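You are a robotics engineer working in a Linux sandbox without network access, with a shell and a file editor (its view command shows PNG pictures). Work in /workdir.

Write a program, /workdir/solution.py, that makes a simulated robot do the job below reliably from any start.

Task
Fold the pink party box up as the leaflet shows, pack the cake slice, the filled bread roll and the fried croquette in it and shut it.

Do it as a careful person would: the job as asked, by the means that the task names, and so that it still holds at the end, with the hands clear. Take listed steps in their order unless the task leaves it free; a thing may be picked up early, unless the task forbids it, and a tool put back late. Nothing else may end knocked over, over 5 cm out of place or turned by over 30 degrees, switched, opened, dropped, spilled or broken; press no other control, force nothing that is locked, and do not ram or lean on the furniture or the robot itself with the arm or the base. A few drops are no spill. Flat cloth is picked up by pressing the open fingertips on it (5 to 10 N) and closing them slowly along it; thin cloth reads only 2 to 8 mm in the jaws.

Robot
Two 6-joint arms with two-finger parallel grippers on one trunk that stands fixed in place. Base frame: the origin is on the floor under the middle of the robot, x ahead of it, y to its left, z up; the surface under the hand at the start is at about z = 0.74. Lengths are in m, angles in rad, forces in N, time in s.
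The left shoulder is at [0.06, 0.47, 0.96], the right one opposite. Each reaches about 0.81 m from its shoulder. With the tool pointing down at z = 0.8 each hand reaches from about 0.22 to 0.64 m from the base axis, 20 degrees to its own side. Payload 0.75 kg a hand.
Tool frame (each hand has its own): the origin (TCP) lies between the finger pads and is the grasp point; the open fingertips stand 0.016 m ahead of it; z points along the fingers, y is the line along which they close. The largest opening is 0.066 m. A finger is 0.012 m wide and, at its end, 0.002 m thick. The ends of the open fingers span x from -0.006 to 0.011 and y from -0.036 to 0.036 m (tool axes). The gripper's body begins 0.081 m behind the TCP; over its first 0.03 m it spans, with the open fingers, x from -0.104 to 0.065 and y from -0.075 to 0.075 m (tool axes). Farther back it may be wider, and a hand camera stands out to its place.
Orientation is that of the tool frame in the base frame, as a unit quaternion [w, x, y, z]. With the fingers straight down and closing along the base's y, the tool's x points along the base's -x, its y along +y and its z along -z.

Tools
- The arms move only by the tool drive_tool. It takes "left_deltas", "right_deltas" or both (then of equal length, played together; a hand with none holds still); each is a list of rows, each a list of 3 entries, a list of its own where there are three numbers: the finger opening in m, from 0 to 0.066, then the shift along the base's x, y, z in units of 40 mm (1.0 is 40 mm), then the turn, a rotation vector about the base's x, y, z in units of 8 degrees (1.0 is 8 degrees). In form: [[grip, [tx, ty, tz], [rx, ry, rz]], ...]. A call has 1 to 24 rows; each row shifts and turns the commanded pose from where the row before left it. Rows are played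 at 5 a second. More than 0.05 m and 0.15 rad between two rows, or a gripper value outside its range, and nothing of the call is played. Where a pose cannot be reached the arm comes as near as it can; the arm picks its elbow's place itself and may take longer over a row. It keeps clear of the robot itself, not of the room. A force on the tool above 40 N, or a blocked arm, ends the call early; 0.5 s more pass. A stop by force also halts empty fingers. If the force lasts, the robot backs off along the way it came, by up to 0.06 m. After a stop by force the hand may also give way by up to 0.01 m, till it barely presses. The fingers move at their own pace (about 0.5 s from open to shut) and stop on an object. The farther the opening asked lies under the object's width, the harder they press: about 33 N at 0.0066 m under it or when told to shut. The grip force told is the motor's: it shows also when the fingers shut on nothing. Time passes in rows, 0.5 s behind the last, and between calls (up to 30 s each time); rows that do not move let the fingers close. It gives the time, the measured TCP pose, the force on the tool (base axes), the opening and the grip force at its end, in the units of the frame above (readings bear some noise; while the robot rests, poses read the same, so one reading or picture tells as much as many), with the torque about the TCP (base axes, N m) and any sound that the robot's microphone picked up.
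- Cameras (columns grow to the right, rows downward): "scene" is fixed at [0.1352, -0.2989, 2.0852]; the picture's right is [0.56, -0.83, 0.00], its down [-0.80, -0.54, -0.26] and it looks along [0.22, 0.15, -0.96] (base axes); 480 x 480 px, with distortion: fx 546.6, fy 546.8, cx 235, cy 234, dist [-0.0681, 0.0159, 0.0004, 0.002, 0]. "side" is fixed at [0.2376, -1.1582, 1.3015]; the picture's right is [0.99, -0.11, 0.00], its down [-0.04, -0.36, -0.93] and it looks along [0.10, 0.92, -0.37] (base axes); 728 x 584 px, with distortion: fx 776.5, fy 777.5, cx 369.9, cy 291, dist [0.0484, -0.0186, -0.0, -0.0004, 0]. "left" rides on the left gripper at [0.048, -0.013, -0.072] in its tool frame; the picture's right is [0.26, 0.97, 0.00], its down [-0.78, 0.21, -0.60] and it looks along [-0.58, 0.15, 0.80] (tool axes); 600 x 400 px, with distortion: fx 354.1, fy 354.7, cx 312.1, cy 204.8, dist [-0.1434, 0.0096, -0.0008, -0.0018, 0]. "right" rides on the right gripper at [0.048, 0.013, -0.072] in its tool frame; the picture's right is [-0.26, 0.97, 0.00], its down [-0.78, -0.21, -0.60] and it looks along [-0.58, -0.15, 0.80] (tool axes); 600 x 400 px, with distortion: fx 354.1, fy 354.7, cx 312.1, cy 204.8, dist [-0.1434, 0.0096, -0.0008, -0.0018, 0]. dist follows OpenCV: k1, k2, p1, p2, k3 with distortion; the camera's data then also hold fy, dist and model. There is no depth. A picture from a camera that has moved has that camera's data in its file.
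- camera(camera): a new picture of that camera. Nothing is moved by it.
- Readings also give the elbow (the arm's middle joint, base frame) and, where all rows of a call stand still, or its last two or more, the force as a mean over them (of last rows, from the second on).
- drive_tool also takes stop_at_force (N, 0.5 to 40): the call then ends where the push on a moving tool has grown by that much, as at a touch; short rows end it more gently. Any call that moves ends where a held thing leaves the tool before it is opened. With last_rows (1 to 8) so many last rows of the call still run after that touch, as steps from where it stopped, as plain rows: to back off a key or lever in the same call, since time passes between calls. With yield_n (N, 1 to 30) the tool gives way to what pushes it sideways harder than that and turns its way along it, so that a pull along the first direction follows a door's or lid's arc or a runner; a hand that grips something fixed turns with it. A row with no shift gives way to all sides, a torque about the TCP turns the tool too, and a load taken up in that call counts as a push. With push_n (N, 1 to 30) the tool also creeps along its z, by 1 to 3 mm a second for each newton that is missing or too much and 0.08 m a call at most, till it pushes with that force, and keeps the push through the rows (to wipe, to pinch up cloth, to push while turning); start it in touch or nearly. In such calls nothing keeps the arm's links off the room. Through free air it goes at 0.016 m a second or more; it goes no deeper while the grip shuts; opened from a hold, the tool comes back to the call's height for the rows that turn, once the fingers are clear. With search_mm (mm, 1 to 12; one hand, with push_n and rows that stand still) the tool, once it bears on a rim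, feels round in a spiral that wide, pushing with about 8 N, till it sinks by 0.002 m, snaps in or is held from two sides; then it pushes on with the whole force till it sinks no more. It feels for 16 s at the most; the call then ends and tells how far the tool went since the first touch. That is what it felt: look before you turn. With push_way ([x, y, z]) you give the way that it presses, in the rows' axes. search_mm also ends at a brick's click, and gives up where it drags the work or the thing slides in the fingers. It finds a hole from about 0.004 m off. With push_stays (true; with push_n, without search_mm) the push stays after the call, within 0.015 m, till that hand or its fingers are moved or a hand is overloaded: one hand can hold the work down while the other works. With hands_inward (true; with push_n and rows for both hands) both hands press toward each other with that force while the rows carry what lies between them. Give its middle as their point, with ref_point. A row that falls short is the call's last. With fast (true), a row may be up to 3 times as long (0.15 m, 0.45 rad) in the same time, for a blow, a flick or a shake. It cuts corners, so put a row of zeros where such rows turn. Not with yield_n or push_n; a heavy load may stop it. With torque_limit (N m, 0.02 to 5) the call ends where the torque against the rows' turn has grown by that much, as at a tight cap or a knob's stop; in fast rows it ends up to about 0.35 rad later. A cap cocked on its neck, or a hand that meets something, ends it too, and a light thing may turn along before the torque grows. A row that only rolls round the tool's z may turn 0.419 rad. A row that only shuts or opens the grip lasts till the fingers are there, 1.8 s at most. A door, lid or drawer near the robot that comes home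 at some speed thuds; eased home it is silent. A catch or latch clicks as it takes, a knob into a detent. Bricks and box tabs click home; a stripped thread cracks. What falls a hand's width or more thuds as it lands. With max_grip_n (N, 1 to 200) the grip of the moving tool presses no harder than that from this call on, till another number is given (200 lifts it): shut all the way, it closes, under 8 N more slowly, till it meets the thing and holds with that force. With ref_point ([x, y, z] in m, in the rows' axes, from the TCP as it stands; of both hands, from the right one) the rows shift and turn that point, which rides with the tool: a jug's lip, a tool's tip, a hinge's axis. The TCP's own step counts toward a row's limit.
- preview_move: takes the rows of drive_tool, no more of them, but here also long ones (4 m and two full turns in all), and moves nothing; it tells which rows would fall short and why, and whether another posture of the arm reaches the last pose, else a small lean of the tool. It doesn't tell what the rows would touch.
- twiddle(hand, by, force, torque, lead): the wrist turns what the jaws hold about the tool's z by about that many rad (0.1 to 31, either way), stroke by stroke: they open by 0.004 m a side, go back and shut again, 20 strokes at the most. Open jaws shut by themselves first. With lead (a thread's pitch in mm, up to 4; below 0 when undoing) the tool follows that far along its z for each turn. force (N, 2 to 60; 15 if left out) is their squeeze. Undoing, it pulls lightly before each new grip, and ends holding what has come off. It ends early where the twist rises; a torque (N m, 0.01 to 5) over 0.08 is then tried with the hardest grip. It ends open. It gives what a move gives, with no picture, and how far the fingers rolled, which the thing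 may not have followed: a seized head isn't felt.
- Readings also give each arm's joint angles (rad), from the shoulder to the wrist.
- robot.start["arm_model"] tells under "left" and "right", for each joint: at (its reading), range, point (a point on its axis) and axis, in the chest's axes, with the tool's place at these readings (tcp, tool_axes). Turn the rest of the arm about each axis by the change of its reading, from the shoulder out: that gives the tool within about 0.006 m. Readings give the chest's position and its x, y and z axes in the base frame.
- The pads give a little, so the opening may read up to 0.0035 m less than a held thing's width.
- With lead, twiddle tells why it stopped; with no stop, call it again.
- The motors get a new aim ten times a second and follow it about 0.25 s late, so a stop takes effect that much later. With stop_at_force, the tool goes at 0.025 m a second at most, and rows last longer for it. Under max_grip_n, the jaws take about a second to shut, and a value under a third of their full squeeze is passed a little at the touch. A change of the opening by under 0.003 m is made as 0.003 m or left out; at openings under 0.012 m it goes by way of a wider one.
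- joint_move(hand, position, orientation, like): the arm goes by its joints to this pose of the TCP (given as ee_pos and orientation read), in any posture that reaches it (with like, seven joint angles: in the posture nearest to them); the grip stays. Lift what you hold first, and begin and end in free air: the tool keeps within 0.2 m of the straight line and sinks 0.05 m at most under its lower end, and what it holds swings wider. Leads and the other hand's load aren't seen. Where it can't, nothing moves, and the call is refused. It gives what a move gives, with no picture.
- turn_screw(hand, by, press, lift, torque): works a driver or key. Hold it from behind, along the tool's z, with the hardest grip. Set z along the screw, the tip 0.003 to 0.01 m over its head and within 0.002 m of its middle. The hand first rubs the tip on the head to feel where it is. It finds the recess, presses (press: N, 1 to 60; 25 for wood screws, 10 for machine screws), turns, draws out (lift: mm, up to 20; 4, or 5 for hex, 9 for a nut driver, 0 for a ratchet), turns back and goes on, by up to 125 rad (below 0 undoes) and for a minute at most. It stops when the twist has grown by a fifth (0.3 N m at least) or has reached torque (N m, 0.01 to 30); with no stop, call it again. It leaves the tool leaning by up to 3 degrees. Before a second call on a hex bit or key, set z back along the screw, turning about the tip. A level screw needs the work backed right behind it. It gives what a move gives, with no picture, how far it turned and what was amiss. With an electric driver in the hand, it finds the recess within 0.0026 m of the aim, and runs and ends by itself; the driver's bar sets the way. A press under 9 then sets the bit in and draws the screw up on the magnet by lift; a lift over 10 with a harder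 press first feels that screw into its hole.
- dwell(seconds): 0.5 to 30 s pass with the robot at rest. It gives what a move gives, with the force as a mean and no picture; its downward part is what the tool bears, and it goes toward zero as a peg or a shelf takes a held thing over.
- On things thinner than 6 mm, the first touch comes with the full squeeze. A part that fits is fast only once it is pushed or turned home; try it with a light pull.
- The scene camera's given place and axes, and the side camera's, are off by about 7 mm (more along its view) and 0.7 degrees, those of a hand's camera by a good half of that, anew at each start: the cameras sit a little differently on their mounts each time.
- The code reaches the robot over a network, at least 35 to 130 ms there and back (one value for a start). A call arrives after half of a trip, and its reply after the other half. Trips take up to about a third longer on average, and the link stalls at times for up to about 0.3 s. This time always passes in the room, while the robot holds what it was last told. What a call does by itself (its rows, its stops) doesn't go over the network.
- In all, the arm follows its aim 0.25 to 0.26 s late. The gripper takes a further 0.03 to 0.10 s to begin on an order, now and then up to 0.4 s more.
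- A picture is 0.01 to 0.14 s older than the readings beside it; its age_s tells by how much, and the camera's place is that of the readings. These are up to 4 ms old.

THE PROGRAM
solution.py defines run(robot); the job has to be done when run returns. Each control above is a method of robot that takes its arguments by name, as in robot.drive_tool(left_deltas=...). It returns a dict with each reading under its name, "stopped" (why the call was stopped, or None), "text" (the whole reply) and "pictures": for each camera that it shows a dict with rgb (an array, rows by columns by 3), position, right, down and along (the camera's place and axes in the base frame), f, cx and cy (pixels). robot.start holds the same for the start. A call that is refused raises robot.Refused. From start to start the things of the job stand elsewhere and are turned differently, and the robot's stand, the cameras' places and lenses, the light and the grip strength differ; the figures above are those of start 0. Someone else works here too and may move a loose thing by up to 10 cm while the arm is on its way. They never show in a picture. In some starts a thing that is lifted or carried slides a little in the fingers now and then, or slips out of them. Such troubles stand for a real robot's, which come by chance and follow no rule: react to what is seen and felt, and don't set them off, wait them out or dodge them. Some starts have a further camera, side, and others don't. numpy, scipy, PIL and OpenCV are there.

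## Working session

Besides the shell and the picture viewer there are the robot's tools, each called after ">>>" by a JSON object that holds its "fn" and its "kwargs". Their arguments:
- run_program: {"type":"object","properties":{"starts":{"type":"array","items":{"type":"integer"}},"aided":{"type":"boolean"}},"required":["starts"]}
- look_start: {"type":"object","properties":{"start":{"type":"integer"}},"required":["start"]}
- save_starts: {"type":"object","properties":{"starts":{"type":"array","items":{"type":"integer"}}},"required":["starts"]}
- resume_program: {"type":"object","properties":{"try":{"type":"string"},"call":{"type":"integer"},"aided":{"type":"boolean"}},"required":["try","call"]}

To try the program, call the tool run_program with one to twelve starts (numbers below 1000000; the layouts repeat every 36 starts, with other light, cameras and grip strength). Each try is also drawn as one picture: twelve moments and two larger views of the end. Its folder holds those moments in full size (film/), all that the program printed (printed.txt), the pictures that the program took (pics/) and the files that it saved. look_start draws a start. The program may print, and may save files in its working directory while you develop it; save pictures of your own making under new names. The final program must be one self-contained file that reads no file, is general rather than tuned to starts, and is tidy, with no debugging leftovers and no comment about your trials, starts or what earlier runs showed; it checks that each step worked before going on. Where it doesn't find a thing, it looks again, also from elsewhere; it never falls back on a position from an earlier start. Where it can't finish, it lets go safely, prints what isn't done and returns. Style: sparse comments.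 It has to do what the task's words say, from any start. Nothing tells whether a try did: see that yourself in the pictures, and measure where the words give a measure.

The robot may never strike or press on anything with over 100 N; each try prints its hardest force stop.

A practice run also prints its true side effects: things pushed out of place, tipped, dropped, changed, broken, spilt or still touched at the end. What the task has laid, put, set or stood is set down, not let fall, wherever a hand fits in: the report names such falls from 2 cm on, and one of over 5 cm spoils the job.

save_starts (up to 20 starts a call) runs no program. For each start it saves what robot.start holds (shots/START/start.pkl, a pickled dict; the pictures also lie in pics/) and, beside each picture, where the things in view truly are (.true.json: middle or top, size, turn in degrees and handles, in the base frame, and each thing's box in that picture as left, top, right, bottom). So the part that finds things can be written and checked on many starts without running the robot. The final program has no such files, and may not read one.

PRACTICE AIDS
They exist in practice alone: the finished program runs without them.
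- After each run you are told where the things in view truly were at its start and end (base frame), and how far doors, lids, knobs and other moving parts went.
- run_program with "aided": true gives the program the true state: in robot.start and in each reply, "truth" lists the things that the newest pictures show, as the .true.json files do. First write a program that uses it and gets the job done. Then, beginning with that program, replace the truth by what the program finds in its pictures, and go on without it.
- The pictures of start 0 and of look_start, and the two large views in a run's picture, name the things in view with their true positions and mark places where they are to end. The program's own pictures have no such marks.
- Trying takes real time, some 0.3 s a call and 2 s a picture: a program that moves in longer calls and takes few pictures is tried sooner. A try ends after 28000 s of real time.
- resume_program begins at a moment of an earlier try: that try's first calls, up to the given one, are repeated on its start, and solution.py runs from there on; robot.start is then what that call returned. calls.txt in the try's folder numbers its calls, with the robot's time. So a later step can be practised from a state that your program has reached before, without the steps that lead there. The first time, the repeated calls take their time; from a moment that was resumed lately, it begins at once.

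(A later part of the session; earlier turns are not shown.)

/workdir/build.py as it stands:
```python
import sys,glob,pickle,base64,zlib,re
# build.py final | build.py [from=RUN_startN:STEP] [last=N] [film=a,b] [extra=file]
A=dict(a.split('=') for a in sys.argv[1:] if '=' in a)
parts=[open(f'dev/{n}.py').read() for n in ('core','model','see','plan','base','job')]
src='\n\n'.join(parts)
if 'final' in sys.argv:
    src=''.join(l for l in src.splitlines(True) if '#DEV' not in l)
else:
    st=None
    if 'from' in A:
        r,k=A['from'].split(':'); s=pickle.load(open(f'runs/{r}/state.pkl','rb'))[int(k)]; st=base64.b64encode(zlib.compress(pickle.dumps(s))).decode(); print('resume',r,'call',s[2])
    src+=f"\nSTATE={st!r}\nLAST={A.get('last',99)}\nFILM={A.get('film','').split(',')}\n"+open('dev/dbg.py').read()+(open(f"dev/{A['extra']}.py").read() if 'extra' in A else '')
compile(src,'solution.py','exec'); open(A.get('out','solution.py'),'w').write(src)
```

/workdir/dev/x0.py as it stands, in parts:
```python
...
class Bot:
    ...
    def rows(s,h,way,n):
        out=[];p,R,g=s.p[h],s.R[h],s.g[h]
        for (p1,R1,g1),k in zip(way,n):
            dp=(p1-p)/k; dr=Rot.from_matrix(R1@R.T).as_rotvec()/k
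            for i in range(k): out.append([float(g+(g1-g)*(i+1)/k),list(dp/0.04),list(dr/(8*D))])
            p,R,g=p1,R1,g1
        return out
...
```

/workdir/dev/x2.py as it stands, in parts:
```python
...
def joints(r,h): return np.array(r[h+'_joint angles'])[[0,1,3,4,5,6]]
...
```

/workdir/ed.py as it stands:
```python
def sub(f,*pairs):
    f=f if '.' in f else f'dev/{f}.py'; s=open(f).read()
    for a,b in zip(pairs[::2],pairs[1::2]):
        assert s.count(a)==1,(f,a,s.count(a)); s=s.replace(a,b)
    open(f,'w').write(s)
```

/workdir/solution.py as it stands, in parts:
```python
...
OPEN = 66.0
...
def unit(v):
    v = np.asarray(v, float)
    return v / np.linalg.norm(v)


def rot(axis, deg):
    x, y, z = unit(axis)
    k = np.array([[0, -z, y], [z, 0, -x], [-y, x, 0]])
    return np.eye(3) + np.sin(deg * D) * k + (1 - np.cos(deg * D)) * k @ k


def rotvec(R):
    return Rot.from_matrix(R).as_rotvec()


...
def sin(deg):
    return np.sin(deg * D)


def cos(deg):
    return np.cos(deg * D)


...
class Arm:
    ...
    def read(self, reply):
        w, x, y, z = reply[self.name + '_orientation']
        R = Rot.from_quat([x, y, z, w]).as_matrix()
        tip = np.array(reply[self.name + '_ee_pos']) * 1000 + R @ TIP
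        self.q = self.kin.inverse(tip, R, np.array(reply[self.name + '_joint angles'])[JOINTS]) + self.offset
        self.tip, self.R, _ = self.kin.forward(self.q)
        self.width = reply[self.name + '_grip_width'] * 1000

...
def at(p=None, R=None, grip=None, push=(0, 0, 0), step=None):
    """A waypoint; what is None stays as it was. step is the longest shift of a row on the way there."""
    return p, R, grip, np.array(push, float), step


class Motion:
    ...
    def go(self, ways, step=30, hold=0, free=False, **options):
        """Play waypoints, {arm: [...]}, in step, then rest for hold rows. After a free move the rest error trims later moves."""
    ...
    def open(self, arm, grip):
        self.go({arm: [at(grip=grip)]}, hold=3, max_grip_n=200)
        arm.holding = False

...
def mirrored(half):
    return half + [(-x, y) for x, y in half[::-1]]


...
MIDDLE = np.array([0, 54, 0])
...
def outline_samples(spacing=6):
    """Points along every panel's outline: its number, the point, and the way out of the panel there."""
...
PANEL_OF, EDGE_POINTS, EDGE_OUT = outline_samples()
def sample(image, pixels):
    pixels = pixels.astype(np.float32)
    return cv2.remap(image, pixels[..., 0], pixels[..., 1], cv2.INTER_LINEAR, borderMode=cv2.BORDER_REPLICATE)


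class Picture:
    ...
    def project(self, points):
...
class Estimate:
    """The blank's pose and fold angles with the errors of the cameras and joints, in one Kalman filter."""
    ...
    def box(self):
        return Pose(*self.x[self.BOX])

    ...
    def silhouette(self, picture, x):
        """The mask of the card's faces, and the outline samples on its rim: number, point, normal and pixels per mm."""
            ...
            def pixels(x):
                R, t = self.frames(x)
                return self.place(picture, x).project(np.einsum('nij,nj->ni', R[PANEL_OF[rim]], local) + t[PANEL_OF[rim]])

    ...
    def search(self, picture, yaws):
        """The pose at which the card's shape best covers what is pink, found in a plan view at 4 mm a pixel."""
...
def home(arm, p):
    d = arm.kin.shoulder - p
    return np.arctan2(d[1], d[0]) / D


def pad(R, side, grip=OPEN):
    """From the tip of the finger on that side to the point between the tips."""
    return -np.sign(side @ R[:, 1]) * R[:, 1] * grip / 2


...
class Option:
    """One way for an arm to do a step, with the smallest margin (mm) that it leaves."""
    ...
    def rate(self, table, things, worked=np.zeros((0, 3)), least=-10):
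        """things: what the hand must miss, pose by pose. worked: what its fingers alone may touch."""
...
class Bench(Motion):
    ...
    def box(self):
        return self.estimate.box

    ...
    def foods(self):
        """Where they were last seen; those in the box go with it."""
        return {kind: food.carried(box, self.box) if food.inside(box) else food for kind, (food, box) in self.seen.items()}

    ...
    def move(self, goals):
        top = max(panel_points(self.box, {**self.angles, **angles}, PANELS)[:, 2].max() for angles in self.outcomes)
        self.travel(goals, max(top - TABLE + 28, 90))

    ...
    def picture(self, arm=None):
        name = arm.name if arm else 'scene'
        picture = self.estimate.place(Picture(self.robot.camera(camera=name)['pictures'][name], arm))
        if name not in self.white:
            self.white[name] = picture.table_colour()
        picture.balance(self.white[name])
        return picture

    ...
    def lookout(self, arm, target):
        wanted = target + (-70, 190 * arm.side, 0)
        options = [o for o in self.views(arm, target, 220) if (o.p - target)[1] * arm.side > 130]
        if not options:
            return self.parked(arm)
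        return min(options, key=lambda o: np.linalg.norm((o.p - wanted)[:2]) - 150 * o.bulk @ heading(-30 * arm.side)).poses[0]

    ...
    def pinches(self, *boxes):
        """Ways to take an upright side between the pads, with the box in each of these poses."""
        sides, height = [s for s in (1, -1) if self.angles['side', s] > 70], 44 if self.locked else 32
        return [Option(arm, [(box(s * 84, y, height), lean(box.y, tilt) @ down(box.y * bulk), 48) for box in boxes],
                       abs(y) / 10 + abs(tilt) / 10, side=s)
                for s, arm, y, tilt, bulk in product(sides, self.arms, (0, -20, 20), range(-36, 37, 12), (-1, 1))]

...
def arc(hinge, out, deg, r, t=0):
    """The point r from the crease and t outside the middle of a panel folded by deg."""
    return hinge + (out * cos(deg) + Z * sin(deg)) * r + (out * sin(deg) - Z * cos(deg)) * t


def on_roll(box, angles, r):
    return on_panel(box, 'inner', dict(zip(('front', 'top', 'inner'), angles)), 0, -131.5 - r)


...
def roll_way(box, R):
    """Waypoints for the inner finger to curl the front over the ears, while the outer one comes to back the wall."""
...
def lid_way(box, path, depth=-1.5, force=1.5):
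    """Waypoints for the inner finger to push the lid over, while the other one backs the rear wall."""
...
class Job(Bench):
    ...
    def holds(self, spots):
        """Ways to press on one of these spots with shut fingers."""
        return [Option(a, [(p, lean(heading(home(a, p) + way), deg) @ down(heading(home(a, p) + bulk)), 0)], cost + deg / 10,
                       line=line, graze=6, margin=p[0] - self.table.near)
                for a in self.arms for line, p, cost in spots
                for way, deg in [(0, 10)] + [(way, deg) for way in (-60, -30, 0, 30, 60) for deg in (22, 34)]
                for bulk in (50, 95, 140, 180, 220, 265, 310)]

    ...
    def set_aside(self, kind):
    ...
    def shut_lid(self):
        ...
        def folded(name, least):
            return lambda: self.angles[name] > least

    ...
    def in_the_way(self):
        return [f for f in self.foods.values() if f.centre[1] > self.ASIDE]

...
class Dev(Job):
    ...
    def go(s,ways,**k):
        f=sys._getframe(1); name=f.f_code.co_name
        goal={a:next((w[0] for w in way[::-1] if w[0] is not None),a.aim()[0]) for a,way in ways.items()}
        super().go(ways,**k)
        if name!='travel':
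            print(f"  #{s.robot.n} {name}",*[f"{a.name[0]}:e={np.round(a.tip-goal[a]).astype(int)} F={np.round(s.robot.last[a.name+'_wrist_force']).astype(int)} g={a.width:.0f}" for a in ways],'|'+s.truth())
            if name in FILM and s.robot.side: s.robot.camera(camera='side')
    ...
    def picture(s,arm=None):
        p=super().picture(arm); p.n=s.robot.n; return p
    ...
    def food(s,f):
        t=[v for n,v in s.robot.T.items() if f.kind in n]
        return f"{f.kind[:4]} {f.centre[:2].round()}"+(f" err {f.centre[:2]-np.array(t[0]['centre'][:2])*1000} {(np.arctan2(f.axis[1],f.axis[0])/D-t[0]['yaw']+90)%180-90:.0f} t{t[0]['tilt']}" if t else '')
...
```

View /workdir/runs/080_start22/film.png

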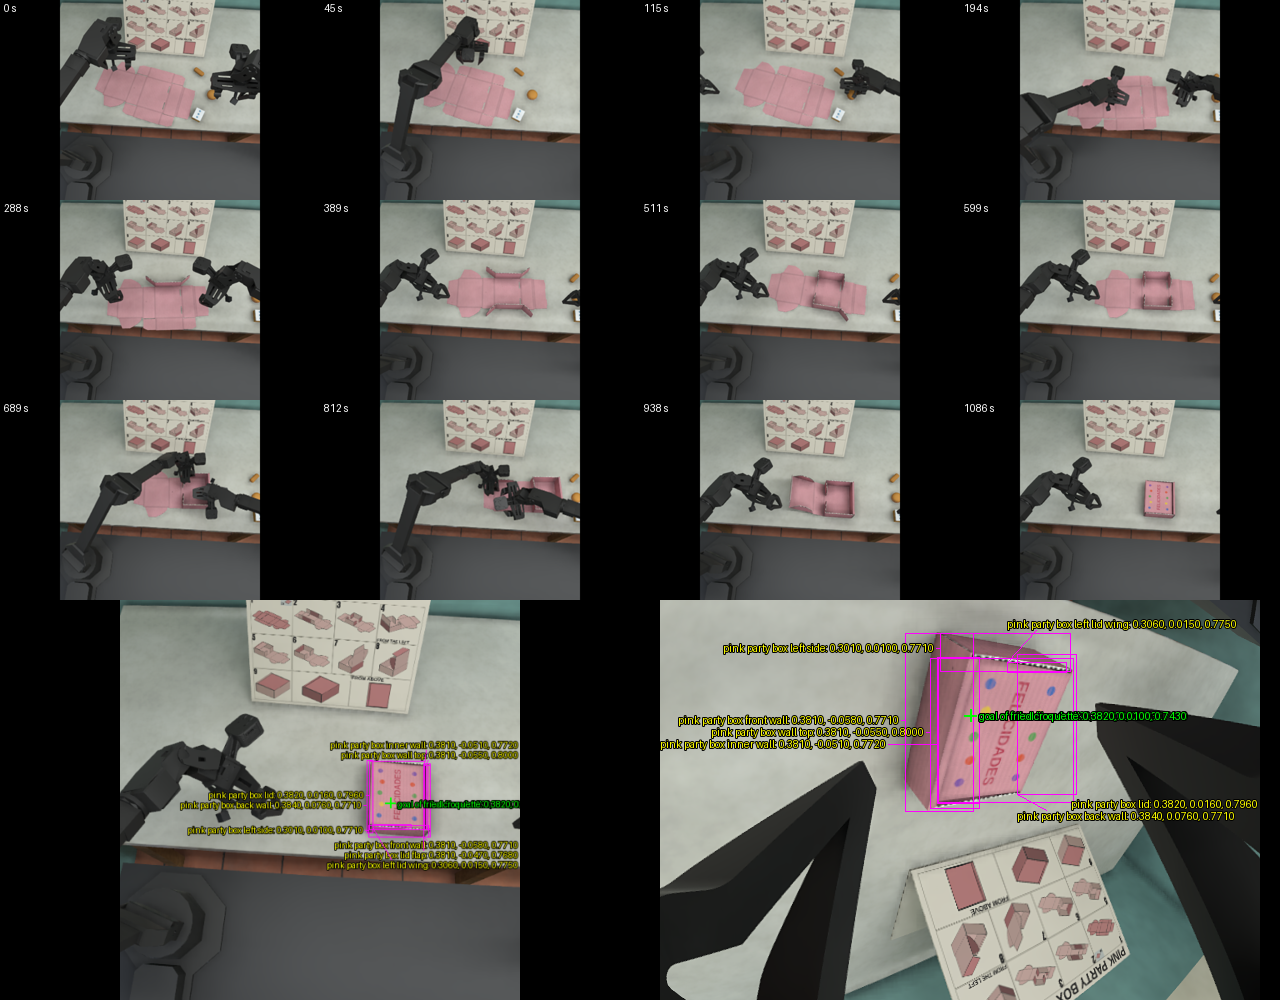

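```bash
cd /workdir && python3 build.py final out=/tmp/f.py && awk 'length>130{print NR": "length": "$0}' /tmp/f.py | cut -c1-220; wc /tmp/f.py; python3 -m pyflakes /tmp/f.py 2>&1 | head; cat dev/dbg.py; cat ed.py
```

```text
285: 137:         'inner': ('top', (0, -131.5), (0, -1), mirrored([(28, -188), (29, -190.5), (63, -190.5), (64, -188), (78, -188), (79, -131.5)])),
349: 134:             edge = np.vstack([np.linspace(a, b, int(np.linalg.norm(b - a) / 8) + 2) for a, b in zip(outline, np.roll(outline, 1, 0))])
509: 134:         out, along = (picture.project(points + np.einsum('nij,nj->ni', R, way)) - pixels for way in (EDGE_OUT, np.cross(Z, EDGE_OUT)))
556: 135:         free = (PANEL_OF == number) & ((EDGE_POINTS[:, :2] - point) @ out > 12) & ((np.abs(EDGE_POINTS[:, 0]) > 90) | (name == 'flap'))
581: 133:             shape = sample(self.silhouette(picture, np.r_[grid[i, j, :2], yaw, self.x[3:]])[0], pixels[i - 80:i + 81, j - 80:j + 81])
630: 131:     SIZES = {'cake slice': (54, 42, 28, 1), 'bread roll': (51, 51, 28, 25), 'croquette': (58, 24, 21, 9)}  # with the corner radius
817: 133:     SPOTS = {'base': [(0, 15), (0, -30)], 'back': [(0, 90)], 'lid': [(0, 165), (0, 230)], 'front': [(0, -100)], 'inner': [(0, -165)],
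941: 132:                 taken.append(np.linalg.norm(joints[:, None] - (joints[taken] if taken else joints.mean(0)), axis=2).min(1).argmax())
1013: 135:                                   margin=min(p[0] for p, _, _ in poses) - self.table.near, shared=1, graze=9).rate(self.table, things))
1050: 135:         """A way to move the box between these poses: by a side, or flat under the fingertips, where it takes both hands to turn it."""
1161: 138:                     p = food.centre + Z * food.height / 2 + R[:, 2] * (food.height / 2 - food.height / 4 - 3 * sin(abs(tilt))) / cos(tilt)
1196: 145:             self.move({self.right: (planned.p + planned.R @ (12, 0, -75), planned.R, OPEN), self.left: self.lookout(self.left, self.box(0, 60))})
1271: 138:         way.append(at(p - pad(R, out, grip), R, grip, push=arc(0, out, min(total, 190), 0, -np.interp(total, (60, 180, 230), (1, 4, 3)))))
1310: 142:         for arm, (line, hinge), tilt, tip_in, bulk, skew in product(self.arms, hinges, (-30, -20, -10, 10, 20, 30), (12, 17), (-1, 1), skews):
1342: 143:         way = [at(arc(hinge, out, 0, length + 6, 1.5) + Z * 2, step=4), at(arc(hinge, out, 0, length - 1, 1.5) + Z * 2, push=-out * 3, step=4)]
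1418: 141:             return options, self.pinches(box), ['front', 'top', 'inner', ('ear', 1, -1), ('ear', -1, -1)], [dict(front=90, top=45, inner=45)]
1450: 135:                     self.holds([(0, box(-s * x, 201 + d, 3), abs(d) / 5 + (55 - x) / 10) for x in (25, 40, 55) for d in (-20, 0, 20)]),
1526: 133:         return [Option(self.left, [point[:3] for point in way], shared=2, graze=99)], [Option(self.right, holds, graze=99)], [], [{}]
1534: 138:         self.outcomes = [dict(back=a, lid=b, flap=c) for a, b, c in ((88, 92, 87), (85, 75, 75), (59, 54, 60), (50, 25, 65), (26, 5, 70))]
1544: 134:         self.go({arm: lid_way(box, ((25, 5, 124), (45, 5, 124), (62, 10, 124), (70, 10, 66), (85, 14, 66), (90, 25, 66), (90, 40, 52),
1563: 149:         steps += [('clear the table', lambda: self.set_aside(min(self.in_the_way(), key=lambda f: f.centre[1]).kind), lambda: not self.in_the_way())]
1565: 136:         steps += [('fold in an ear', partial(self.fold_ear, s, e), folded(('ear', s, e), 76 - 6 * e)) for e in (1, -1) for s in (1, -1)]
 1612 11184 84769 /tmp/f.py
python3.13: No module named pyflakes
import pickle, base64, sys, zlib, time, traceback
np.set_printoptions(precision=1,suppress=True,linewidth=200)
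NAMES={'front':'front wall','top':'wall top','inner':'inner wall','back':'back wall','lid':'lid','flap':'lid flap'}
for s_,n_ in((-1,'left'),(1,'right')):
    NAMES.update({('side',s_):n_+' side',('wing',s_):n_+' lid wing',('ear',s_,1):n_+' back ear',('ear',s_,-1):n_+' front ear'})
SHORT={k:''.join(w[0] for w in v.split()) if v!='lid' else 'lid' for k,v in NAMES.items()}
class Spy:
    def __init__(s,robot): s.robot=robot; s.n=0; s.T={}; s.cur={}; s.Refused=robot.Refused; s.last=None; s.side=False
    def note(s,r):
        s.n+=1; s.cur={t['name'].replace('pink party box ','').replace('pink party ',''):t for t in r.get('truth',[])}; s.T.update(s.cur); s.last=r; return r
    def camera(s,**k): return s.note(s.robot.camera(**k))
    def drive_tool(s,**k):
        try: r=s.note(s.robot.drive_tool(**k))
        except s.Refused: s.n+=1; raise
        extra=[l for l in r['text'].split('\n') if l and not l.startswith(('time','left_','right_','chest','left joints','right joints'))]
        extra=[l for l in extra if not l.startswith('stops so far')]
        if extra: print(f'#{s.n} !!',*extra)
        return r
class Dev(Job):
    shown={}; saved=[]
    def truth(s):
        T=s.robot.cur; o=''
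        for k,n in NAMES.items():
            if n in T and abs(s.shown.get(n,0)-T[n]['now'])>=2: s.shown[n]=T[n]['now']; o+=f" {SHORT[k]}={T[n]['now']:.0f}"
        if 'box' in T:
            b=T['box']; t=f" box={b['centre'][0]*1000:.0f},{b['centre'][1]*1000:.0f},{b['yaw']:.0f}"+(f" t{b['tilt']}" if b['tilt'] else '')+(f" z{b['centre'][2]*1000-741:.0f}" if b['centre'][2]>0.7435 else '')
            if t!=s.shown.get('box'): o+=t; s.shown['box']=t
        return o
    def go(s,ways,**k):
        f=sys._getframe(1); name=f.f_code.co_name
        goal={a:next((w[0] for w in way[::-1] if w[0] is not None),a.aim()[0]) for a,way in ways.items()}
        super().go(ways,**k)
        if name!='travel':
            print(f"  #{s.robot.n} {name}",*[f"{a.name[0]}:e={np.round(a.tip-goal[a]).astype(int)} F={np.round(s.robot.last[a.name+'_wrist_force']).astype(int)} g={a.width:.0f}" for a in ways],'|'+s.truth())
            if name in FILM and s.robot.side: s.robot.camera(camera='side')
    moves=[]
    def drive(s,rows,**k):
        super().drive(rows,**k); f=sys._getframe(1); L=f.f_locals
        if L['part'][-1]==len(L['rows'][L['a']])-1:
            for a in rows: s.moves.append(dict(n=s.robot.n,arm=a.name,by=sys._getframe(3).f_code.co_name,free=L['free'],hold=L['hold'],aim=a.aim_q.copy(),q=a.q.copy(),slack=a.slack.copy(),F=a.friction.copy(),push=a.push.copy(),bias=a.bias.copy(),last=np.array([r[1] for r in rows[a][-3:]])*40,J=a.kin.forward(a.q)[2]))
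    def picture(s,arm=None):
        p=super().picture(arm); p.n=s.robot.n; return p
    def explain(s,pictures,shift):
        before=copy.deepcopy((s.estimate,s.outcomes)); r=super().explain(pictures,shift); T=s.robot.T; b=s.box
        s.saved.append(dict(before=before,shift=shift,pics=[(p.n,p.name,getattr(p,'q',None)) for p in pictures],T=copy.deepcopy(T),white=s.white,by=sys._getframe(1).f_code.co_name))
        o=f"#{s.robot.n} {sys._getframe(1).f_code.co_name} "+' '.join(f'{a}/{d}' for _,a,d,_ in s.fits)+f" at {b.c[0]:.0f},{b.c[1]:.0f},{b.yaw:.0f}"
        if 'box' in T: o+=f" err {np.r_[b.c[:2]-np.array(T['box']['centre'][:2])*1000,wrap(b.yaw-T['box']['yaw'])]}"
        for k,v in s.angles.items():
            t=T.get(NAMES[k],{}).get('now')
            if k not in LEAVES and (any(k in x for x in before[1]) or t is not None and abs(t-v)>8): o+=f" {SHORT[k]}~{v:.0f}"+(f"({t:.0f})" if t is not None else '')
        print(o,'|'+s.truth()); return r
    def inspect(s,*a):
        Estimate.scores.clear(); super().inspect(*a); T=s.robot.T
        if Estimate.scores: print('  leaves',*[f"{SHORT[k]}={v[0]}({T.get(NAMES[k],{}).get('now',999):.0f})"+(f'?{v[1]}/{v[2]}' if v[1]<0.7 or v[1]-v[2]<0.2 else '') for k,v in Estimate.scores.items()])
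    def calibrate(s):
        super().calibrate(); E=s.estimate
        print('cal',*[f'{n} mount {E.x[E.CAMERA[n]][:3]}+-{np.sqrt(E.P.diagonal()[E.CAMERA[n]][:3])} dq {E.x[E.OFFSET[n]]/D}' for n in E.OFFSET])
    def food(s,f):
        t=[v for n,v in s.robot.T.items() if f.kind in n]
        return f"{f.kind[:4]} {f.centre[:2].round()}"+(f" err {f.centre[:2]-np.array(t[0]['centre'][:2])*1000} {(np.arctan2(f.axis[1],f.axis[0])/D-t[0]['yaw']+90)%180-90:.0f} t{t[0]['tilt']}" if t else '')
    def find_foods(s):
        super().find_foods(); print('table',s.table.near,s.table.right,'foods',*map(s.food,s.foods.values()))
    def carry(s,kind,*a):
        super().carry(kind,*a); print('carried',s.food(s.foods[kind]),'in box axes',((s.foods[kind].centre-s.box.c)@s.box.R)[:2])
    def spot(s,kind,near):
        old=s.foods[kind]; super().spot(kind,near)
        if sys._getframe(1).f_code.co_name=='carry' and s.right.tip[2]<TABLE+55: print('close',s.food(s.foods[kind]),'shift',(s.foods[kind].centre-old.centre)[:2],'z',s.right.R[:2,2].round(1))
    def note(s,what,pose,margin,hands):
        if what=='drag' and sys._getframe(2).f_code.co_name=='<genexpr>': return
        if what=='carry': print('grasp',s.food(s.foods[pose.kind]))
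        print(what,np.round(np.r_[pose.c[:2],pose.yaw]) if isinstance(pose,Pose) else pose and pose.centre[:2].round(),f'm={margin:.0f}',
              *[f"{o.arm.name[0]}:{o.margin:.0f}({o.why}) c={o.cost:.0f} z={o.R[:2,2].round(1)} b={-o.R[:2,0].round(1)} {getattr(o,'spot',o.line)}" for o in hands if o])
def run(robot):
    spy=Spy(robot); first=0; real=sys.stdout; sys.stdout=open('log.txt','w')
    if STATE:
        d,first,spy.n,spy.T,spy.side=pickle.loads(zlib.decompress(base64.b64decode(STATE))); job=Dev.__new__(Dev); thaw(job,d); job.robot=spy
    else:
        job=Dev(spy,robot.start); spy.side='side' in robot.start['pictures']
    steps=job.steps(); states={}
    try:
        for i in range(first,min(len(steps),LAST)):
            states[i]=(freeze(job),i,spy.n,copy.deepcopy(spy.T),spy.side); print(f'=== step {i} {steps[i][0]} from call {spy.n} cpu {time.process_time():.0f}')
            if not job.see_through(*steps[i][1:]): print('NOT DONE',steps[i][0]); break
        else:
            states[i+1]=(freeze(job),i+1,spy.n,copy.deepcopy(spy.T),spy.side); print('DONE at call',spy.n)
    except SystemExit: pass
    except Exception: traceback.print_exc(file=sys.stdout); print('CRASH')
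    pickle.dump(states,open('state.pkl','wb')); pickle.dump(job.moves,open('moves.pkl','wb')); sys.stdout.close(); sys.stdout=real; step=''; L=open('log.txt').read().split('\n'); out=[]
    for l in L:
        if l.startswith('==='): step=l.split()[2]
        elif l.startswith(('trying','while','NOT','DONE')): out.append(step+' '+l[:70])
        elif l=='CRASH': out+=L[L.index(l)-4:L.index(l)]
    print('\n'.join(out[:4]+out[4:][-4:]),'cpu',round(time.process_time()))
    for r in job.saved: r['before']=(r['before'][0].x,r['before'][0].P,r['before'][1])
    pickle.dump((job.saved,{k:robot.start[k] for k in robot.start if k not in('pictures',)}),open('looks.pkl','wb'))
def freeze(j):
    def d(o): return {k:v for k,v in o.__dict__.items() if k not in('kin','debug')}
    return copy.deepcopy(dict(job={k:v for k,v in j.__dict__.items() if k in('clicks','white','outcomes','locked')},arms=[(d(a),d(a.kin)) for a in j.arms],est=d(j.estimate),table=j.table and d(j.table),foods={k:d(f) for k,f in j.foods.items()}))
def thaw(j,s):
    def mk(c,d): o=c.__new__(c); o.__dict__.update(d); return o
    j.__dict__.update(s['job']); j.arms=j.left,j.right=[mk(Arm,dict({'holding':False},**a,kin=mk(Kinematics,k))) for a,k in s['arms']]
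    j.estimate=mk(Estimate,s['est']); j.table=s['table'] and mk(Table,s['table']); j.attempt=0; j.locked=getattr(j,'locked',False)
    if hasattr(j.table,'leaflet'): f=j.table.leaflet[j.table.leaflet[:,0].argmin()]; j.table.faces=np.array([f[:2]]*3); j.table.bounds=np.full(3,24-f[2])
    j.seen={k:(mk(Food,f),j.box) for k,f in s['foods'].items()}
def sub(f,*pairs):
    f=f if '.' in f else f'dev/{f}.py'; s=open(f).read()
    for a,b in zip(pairs[::2],pairs[1::2]):
        assert s.count(a)==1,(f,a,s.count(a)); s=s.replace(a,b)
    open(f,'w').write(s)
```

```bash
cd /workdir && cat > /tmp/e.py <<'EOF'
from ed import sub
sub('core',
'import copy\nfrom contextlib', '''"""Folds the party box, packs the three foods and shuts it.

The box is tracked as a model of hinged panels that is fitted to the pictures. Each step is planned on that model,
done with one hand holding and one working, and looked at before the next one begins.
"""
import copy
from contextlib''',
'''        return np.array([np.arctan2(d[1], d[0]) * self.axes[0, 2], -rise, -np.arccos((a * a + b * b - c * c) / (2 * a * b))])
''','''        bend = np.arccos((a * a + b * b - c * c) / (2 * a * b))
        return np.array([np.arctan2(d[1], d[0]) * self.axes[0, 2], -rise, -bend])
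''',
'''        change = np.clip(self.bias + (self.q - self.aim_q) * [0.85, 0.6, 0.55, 0.8, 0.6, 0.75], -2.5 * D, 2.5 * D) - self.bias
''','''        change = np.clip(self.bias + (self.q - self.aim_q) * self.TRIM, -2.5 * D, 2.5 * D) - self.bias
''',
'''    STIFFNESS = np.array([97, 230, 300, 50, 160, 20]) * 1e3
''','''    STIFFNESS = np.array([97, 230, 300, 50, 160, 20]) * 1e3
    TRIM = np.array([0.85, 0.6, 0.55, 0.8, 0.6, 0.75])
''',
'''                    n = max(n, np.linalg.norm(goal[a][0] - p) / longest, np.linalg.norm(rotvec(goal[a][1] @ R.T)) / (7.5 * D),
                            np.linalg.norm(goal[a][3] - push) / 5)
''','''                    p1, R1, _, push1 = goal[a]
                    n = max(n, np.linalg.norm(p1 - p) / longest, np.linalg.norm(rotvec(R1 @ R.T)) / (7.5 * D),
                            np.linalg.norm(push1 - push) / 5)
''')
sub('model',
'''        'inner': ('top', (0, -131.5), (0, -1), mirrored([(28, -188), (29, -190.5), (63, -190.5), (64, -188), (78, -188), (79, -131.5)])),
''','''        'inner': ('top', (0, -131.5), (0, -1),
                  mirrored([(28, -188), (29, -190.5), (63, -190.5), (64, -188), (78, -188), (79, -131.5)])),
''',
'''            edge = np.vstack([np.linspace(a, b, int(np.linalg.norm(b - a) / 8) + 2) for a, b in zip(outline, np.roll(outline, 1, 0))])
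''','''            edge = np.vstack([np.linspace(a, b, int(np.linalg.norm(b - a) / 8) + 2)
                              for a, b in zip(outline, np.roll(outline, 1, 0))])
''')
sub('see',
'''        out, along = (picture.project(points + np.einsum('nij,nj->ni', R, way)) - pixels for way in (EDGE_OUT, np.cross(Z, EDGE_OUT)))
''','''        out, along = (picture.project(points + np.einsum('nij,nj->ni', R, way)) - pixels for way in (EDGE_OUT, EDGE_ALONG))
''',
'''PANEL_OF, EDGE_POINTS, EDGE_OUT = outline_samples()
''','''PANEL_OF, EDGE_POINTS, EDGE_OUT = outline_samples()
EDGE_ALONG = np.cross(Z, EDGE_OUT)
''',
'for way in (0, np.cross(Z, EDGE_OUT[free])))','for way in (0, EDGE_ALONG[free]))',
'''        free = (PANEL_OF == number) & ((EDGE_POINTS[:, :2] - point) @ out > 12) & ((np.abs(EDGE_POINTS[:, 0]) > 90) | (name == 'flap'))
''','''        free = (PANEL_OF == number) & ((EDGE_POINTS[:, :2] - point) @ out > 12)
        free &= (np.abs(EDGE_POINTS[:, 0]) > 90) | (name == 'flap')
''',
'''            shape = sample(self.silhouette(picture, np.r_[grid[i, j, :2], yaw, self.x[3:]])[0], pixels[i - 80:i + 81, j - 80:j + 81])
''','''            mask = self.silhouette(picture, np.r_[grid[i, j, :2], yaw, self.x[3:]])[0]
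            shape = sample(mask, pixels[i - 80:i + 81, j - 80:j + 81])
''',
'''    SIZES = {'cake slice': (54, 42, 28, 1), 'bread roll': (51, 51, 28, 25), 'croquette': (58, 24, 21, 9)}  # with the corner radius
''','''    # length, width, height and corner radius
    SIZES = {'cake slice': (54, 42, 28, 1), 'bread roll': (51, 51, 28, 25), 'croquette': (58, 24, 21, 9)}
''')
sub('plan',
'''COLUMN = 90.0       # radius of the column beneath that plate
''','''COLUMN = 90.0       # radius of the column beneath that plate
SIGHT = np.array([-sin(22), 0, cos(22)])      # from a hand's camera through the gap between its fingers
''')
sub('base',
'''    SPOTS = {'base': [(0, 15), (0, -30)], 'back': [(0, 90)], 'lid': [(0, 165), (0, 230)], 'front': [(0, -100)], 'inner': [(0, -165)],
             ('side', 1): [(105, 0)], ('side', -1): [(-105, 0)]}
''','''    SPOTS = {'base': [(0, 15), (0, -30)], 'back': [(0, 90)], 'lid': [(0, 165), (0, 230)], 'front': [(0, -100)],
             'inner': [(0, -165)], ('side', 1): [(105, 0)], ('side', -1): [(-105, 0)]}
''',
'ray = R @ (-sin(22), 0, cos(22))','ray = R @ SIGHT',
'''            while len(taken) < min(len(options) / 3, 7) and self.estimate.P.diagonal()[Estimate.CAMERA[arm.name][:3]].max() > 1.2:
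                taken.append(np.linalg.norm(joints[:, None] - (joints[taken] if taken else joints.mean(0)), axis=2).min(1).argmax())
''','''            mount = Estimate.CAMERA[arm.name][:3]
            while len(taken) < min(len(options) / 3, 7) and self.estimate.P.diagonal()[mount].max() > 1.2:
                known = joints[taken] if taken else joints.mean(0)
                taken.append(np.linalg.norm(joints[:, None] - known, axis=2).min(1).argmax())
''',
'''            options.append(Option(arm, poses, deg / 10 + abs(bulk) / 30 + np.linalg.norm(spot - MIDDLE) / 60, spot=np.array(spot),
                                  margin=min(p[0] for p, _, _ in poses) - self.table.near, shared=1, graze=9).rate(self.table, things))
        return options
''','''            cost = deg / 10 + abs(bulk) / 30 + np.linalg.norm(spot - MIDDLE) / 60
            inset = min(p[0] for p, _, _ in poses) - self.table.near
            options.append(Option(arm, poses, cost, spot=np.array(spot), margin=inset, shared=1, graze=9))
        return [o.rate(self.table, things) for o in options]
''',
'''"""A way to move the box between these poses: by a side, or flat under the fingertips, where it takes both hands to turn it."""''',
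'''"""A way to move the box between these poses: by a side, or flat under the fingertips (of both hands, to turn it)."""''',
'''                    p = food.centre + Z * food.height / 2 + R[:, 2] * (food.height / 2 - food.height / 4 - 3 * sin(abs(tilt))) / cos(tilt)
                    yield p, R, width, cost + abs(tilt) / 8 + max(-(R @ (-sin(22), 0, cos(22)))[2] * -20 + 15, 0)
''','''                    p = food.centre + Z * food.height / 2 + R[:, 2] * (food.height / 4 - 3 * sin(abs(tilt))) / cos(tilt)
                    yield p, R, width, cost + abs(tilt) / 8 + max(15 + 20 * R[2] @ SIGHT, 0)
''',
'''            self.move({self.right: (planned.p + planned.R @ (12, 0, -75), planned.R, OPEN), self.left: self.lookout(self.left, self.box(0, 60))})
''','''            self.move({self.right: (planned.p + planned.R @ (12, 0, -75), planned.R, OPEN),
                       self.left: self.lookout(self.left, self.box(0, 60))})
''')
sub('job',
'''        way.append(at(p - pad(R, out, grip), R, grip, push=arc(0, out, min(total, 190), 0, -np.interp(total, (60, 180, 230), (1, 4, 3)))))
''','''        push = arc(0, out, min(total, 190), 0, -np.interp(total, (60, 180, 230), (1, 4, 3)))
        way.append(at(p - pad(R, out, grip), R, grip, push))
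''',
'''        along, options, skews = np.cross(Z, out), [], ((20, 12, 26)[self.attempt % 3], 27)
        for arm, (line, hinge), tilt, tip_in, bulk, skew in product(self.arms, hinges, (-30, -20, -10, 10, 20, 30), (12, 17), (-1, 1), skews):
''','''        along, options = np.cross(Z, out), []
        tilts, skews = (-30, -20, -10, 10, 20, 30), ((20, 12, 26)[self.attempt % 3], 27)
        for arm, (line, hinge), tilt, tip_in, bulk, skew in product(self.arms, hinges, tilts, (12, 17), (-1, 1), skews):
''',
'def lift_edge(self, arm, hinge, out, length, top):','def lift_edge(self, arm, hinge, out, length):',
'for a in (2, 6, *np.linspace(14, top, 4))]})','for a in (2, 6, *np.linspace(14, 42, 4))]})',
'at(arc(felt, out, top * 0.6, length + 6, 1.5))','at(arc(felt, out, 25, length + 6, 1.5))',
'self.lift_edge(arm, hinge, out, length, 42)','self.lift_edge(arm, hinge, out, length)',
'''        way = [at(arc(hinge, out, 0, length + 6, 1.5) + Z * 2, step=4), at(arc(hinge, out, 0, length - 1, 1.5) + Z * 2, push=-out * 3, step=4)]
''','''        way = [at(arc(hinge, out, 0, length + 6, 1.5) + Z * 2, step=4),
               at(arc(hinge, out, 0, length - 1, 1.5) + Z * 2, push=-out * 3, step=4)]
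''',
'''            return options, self.pinches(box), ['front', 'top', 'inner', ('ear', 1, -1), ('ear', -1, -1)], [dict(front=90, top=45, inner=45)]
''','''            return (options, self.pinches(box), ['front', 'top', 'inner', ('ear', 1, -1), ('ear', -1, -1)],
                    [dict(front=90, top=45, inner=45)])
''',
'''                    self.holds([(0, box(-s * x, 201 + d, 3), abs(d) / 5 + (55 - x) / 10) for x in (25, 40, 55) for d in (-20, 0, 20)]),
''','''                    self.holds([(0, box(-s * x, 201 + d, 3), abs(d) / 5 + (55 - x) / 10)
                                for x in (25, 40, 55) for d in (-20, 0, 20)]),
''',
'''        return [Option(self.left, [point[:3] for point in way], shared=2, graze=99)], [Option(self.right, holds, graze=99)], [], [{}]
''','''        worker = Option(self.left, [point[:3] for point in way], shared=2, graze=99)
        return [worker], [Option(self.right, holds, graze=99)], [], [{}]
''',
'''    def shut_lid(self):
''','''    def shut_lid(self):
        """One hand pushes the lid over; the other holds the front, steers the flap in behind it and presses the lid home."""
''',
'''        self.outcomes = [dict(back=a, lid=b, flap=c) for a, b, c in ((88, 92, 87), (85, 75, 75), (59, 54, 60), (50, 25, 65), (26, 5, 70))]
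''','''        self.outcomes = [dict(back=a, lid=b, flap=c)
                         for a, b, c in ((88, 92, 87), (85, 75, 75), (59, 54, 60), (50, 25, 65), (26, 5, 70))]
''',
'''        self.go({arm: lid_way(box, ((25, 5, 124), (45, 5, 124), (62, 10, 124), (70, 10, 66), (85, 14, 66), (90, 25, 66), (90, 40, 52),
                                    (90, 54, 47), (90, 56, 58)))})
''','''        self.go({arm: lid_way(box, ((25, 5, 124), (45, 5, 124), (62, 10, 124), (70, 10, 66), (85, 14, 66), (90, 25, 66),
                                    (90, 40, 52), (90, 54, 47), (90, 56, 58)))})
''',
'''        steps = [('find the things', self.survey, lambda: bool(self.foods))]
        steps += [('clear the table', lambda: self.set_aside(min(self.in_the_way(), key=lambda f: f.centre[1]).kind), lambda: not self.in_the_way())]
''','''        steps = [('find the things', self.survey, lambda: bool(self.foods)),
                 ('clear the table', lambda: self.set_aside(self.in_the_way()[0].kind), lambda: not self.in_the_way())]
''',
'''        steps += [('fold in an ear', partial(self.fold_ear, s, e), folded(('ear', s, e), 76 - 6 * e)) for e in (1, -1) for s in (1, -1)]
''','''        steps += [('fold in an ear', partial(self.fold_ear, s, e), folded(('ear', s, e), 76 - 6 * e))
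                  for e in (1, -1) for s in (1, -1)]
''',
'''        return [f for f in self.foods.values() if f.centre[1] > self.ASIDE]
''','''        return sorted((f for f in self.foods.values() if f.centre[1] > self.ASIDE), key=lambda f: f.centre[1])
''',
'''            except Trouble as trouble:
                print('trying again:', trouble)
''','''            except (Trouble, ValueError, IndexError) as trouble:      # the latter two: a fit or a search came up empty
                print('trying again:', trouble)
''')
EOF
PYTHONPATH=. python3 /tmp/e.py && python3 build.py final && awk 'length>128{print NR": "length": "$0}' solution.py | cut -c1-200; wc solution.py; grep -n "DEV\|note(\|why" solution.py; python3 - <<'EOF'
import ast,re
src=open('/workdir/solution.py').read(); t=ast.parse(src)
names=[n.name for n in ast.walk(t) if isinstance(n,(ast.FunctionDef,ast.ClassDef))]+[x.id for n in t.body if isinstance(n,ast.Assign) for x in ast.walk(n.targets[0]) if isinstance(x,ast.Name)]
print([n for n in names if len(re.findall(r'\b'+n+r'\b',src))<2])
attrs=set(re.findall(r'self\.(\w+)',src)); print([a for a in attrs if len(re.findall(r'\.'+a+r'\b',src))<2 and not re.search(r'def '+a+r'\b',src)])
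EOF
```

```text
212: 129:         """Play waypoints, {arm: [...]}, in step, then rest for hold rows. After a free move the rest error trims later moves."""
1064: 130:                            push=5 * unit(b(*o.spot) - a(*o.spot) + 1e-6) - Z * 7) for a, b in zip(path, path[1:])] for o in hands}
1129: 129:         changes = sorted(np.mgrid[-60:61:20, -40:41:40, -10:11:10].reshape(3, -1).T, key=lambda d: np.linalg.norm(d * (1, 1, 3)))
1376: 130:                     self.holds([(y, box(-s * 50, y + d, 3), abs(d) / 5) for y in lines for d in (-20, 0, 20) if abs(y + d) < 50]),
1415: 129:         self.go({arm: [at(box(0, -198, 2) + shift, step=4)], holder: [at(level[0] + Z * 11, rot(box.x, -2) @ level[1], step=4)]})
1419: 129:         way += [at(on_roll(box, a, 44) + shift, push=-out * 2) for a in ((50, 25, 25), (62, 26, 26), (72, 27, 27), (82, 28, 28))]
1450: 129:         self.go({arm: [at(box(0, -100, 95)), at(box(0, -50, 95)), at(box(0, -50, 25), step=10)] if rolled else roll_way(box, R)})
 1640 11316 85742 solution.py
['__call__', 'Y']
['SAG', 'linked', 'FRICTION', 'STIFFNESS', 'graze', '__dict__', 'TRIM', 'SPOTS']
```

```bash
cd /workdir && grep -n "linked" dev/{core,model,see,plan,base,job}.py; cat > /tmp/e.py <<'EOF'
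from ed import sub
sub('core','X, Y, Z = np.eye(3)','X, _, Z = np.eye(3)',
'"""Play waypoints, {arm: [...]}, in step, then rest for hold rows. After a free move the rest error trims later moves."""',
'"""Play waypoints, {arm: [...]}, in step, then rest for hold rows. free: the move ends without touching."""')
sub('plan','reach, margin, graze, line, linked, shared, hands = 592, 99, 4, 0, True, None, None','reach, margin, graze, line, shared, hands = 592, 99, 4, 0, None, None',
'q if self.linked else None','q')
sub('base','''        ways = {o.arm: [at(np.r_[b(*o.spot)[:2], o.arm.tip[2]], b.R @ box.R.T @ o.R, step=10,
                           push=5 * unit(b(*o.spot) - a(*o.spot) + 1e-6) - Z * 7) for a, b in zip(path, path[1:])] for o in hands}
''','''        ways = {o.arm: [at(np.r_[b(*o.spot)[:2], o.arm.tip[2]], b.R @ box.R.T @ o.R, step=10,
                           push=5 * unit(b(*o.spot) - a(*o.spot) + 1e-6) - Z * 7) for a, b in zip(path, path[1:])]
                for o in hands}
''','''        changes = sorted(np.mgrid[-60:61:20, -40:41:40, -10:11:10].reshape(3, -1).T, key=lambda d: np.linalg.norm(d * (1, 1, 3)))
''','''        changes = np.mgrid[-60:61:20, -40:41:40, -10:11:10].reshape(3, -1).T
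        changes = sorted(changes, key=lambda d: np.linalg.norm(d * (1, 1, 3)))
''')
sub('job','''                    self.holds([(y, box(-s * 50, y + d, 3), abs(d) / 5) for y in lines for d in (-20, 0, 20) if abs(y + d) < 50]),
''','''                    self.holds([(y, box(-s * 50, y + d, 3), abs(d) / 5)
                                for y in lines for d in (-20, 0, 20) if abs(y + d) < 50]),
''','''        self.go({arm: [at(box(0, -198, 2) + shift, step=4)], holder: [at(level[0] + Z * 11, rot(box.x, -2) @ level[1], step=4)]})
''','''        self.go({arm: [at(box(0, -198, 2) + shift, step=4)],
                 holder: [at(level[0] + Z * 11, rot(box.x, -2) @ level[1], step=4)]})
''','''        way += [at(on_roll(box, a, 44) + shift, push=-out * 2) for a in ((50, 25, 25), (62, 26, 26), (72, 27, 27), (82, 28, 28))]
''','''        way += [at(on_roll(box, a, 44) + shift, push=-out * 2)
                for a in ((50, 25, 25), (62, 26, 26), (72, 27, 27), (82, 28, 28))]
''','''        self.go({arm: [at(box(0, -100, 95)), at(box(0, -50, 95)), at(box(0, -50, 25), step=10)] if rolled else roll_way(box, R)})
''','''        over_wall = [at(box(0, -100, 95)), at(box(0, -50, 95)), at(box(0, -50, 25), step=10)]
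        self.go({arm: over_wall if rolled else roll_way(box, R)})
''')
EOF
PYTHONPATH=. python3 /tmp/e.py && python3 build.py final && awk 'length>128{print NR": "length": "$0}' solution.py | cut -c1-200; wc solution.py; python3 -c "import solution"; md5sum solution.py; cp solution.py old/final_081.py
```

```text
dev/plan.py:66:    reach, margin, graze, line, linked, shared, hands = 592, 99, 4, 0, True, None, None
dev/plan.py:89:            q = kin.inverse(p, R, q if self.linked else None)
 1646 11312 85826 solution.py
e800c07b9c6f7d84b66f3202d6656853  solution.py
```

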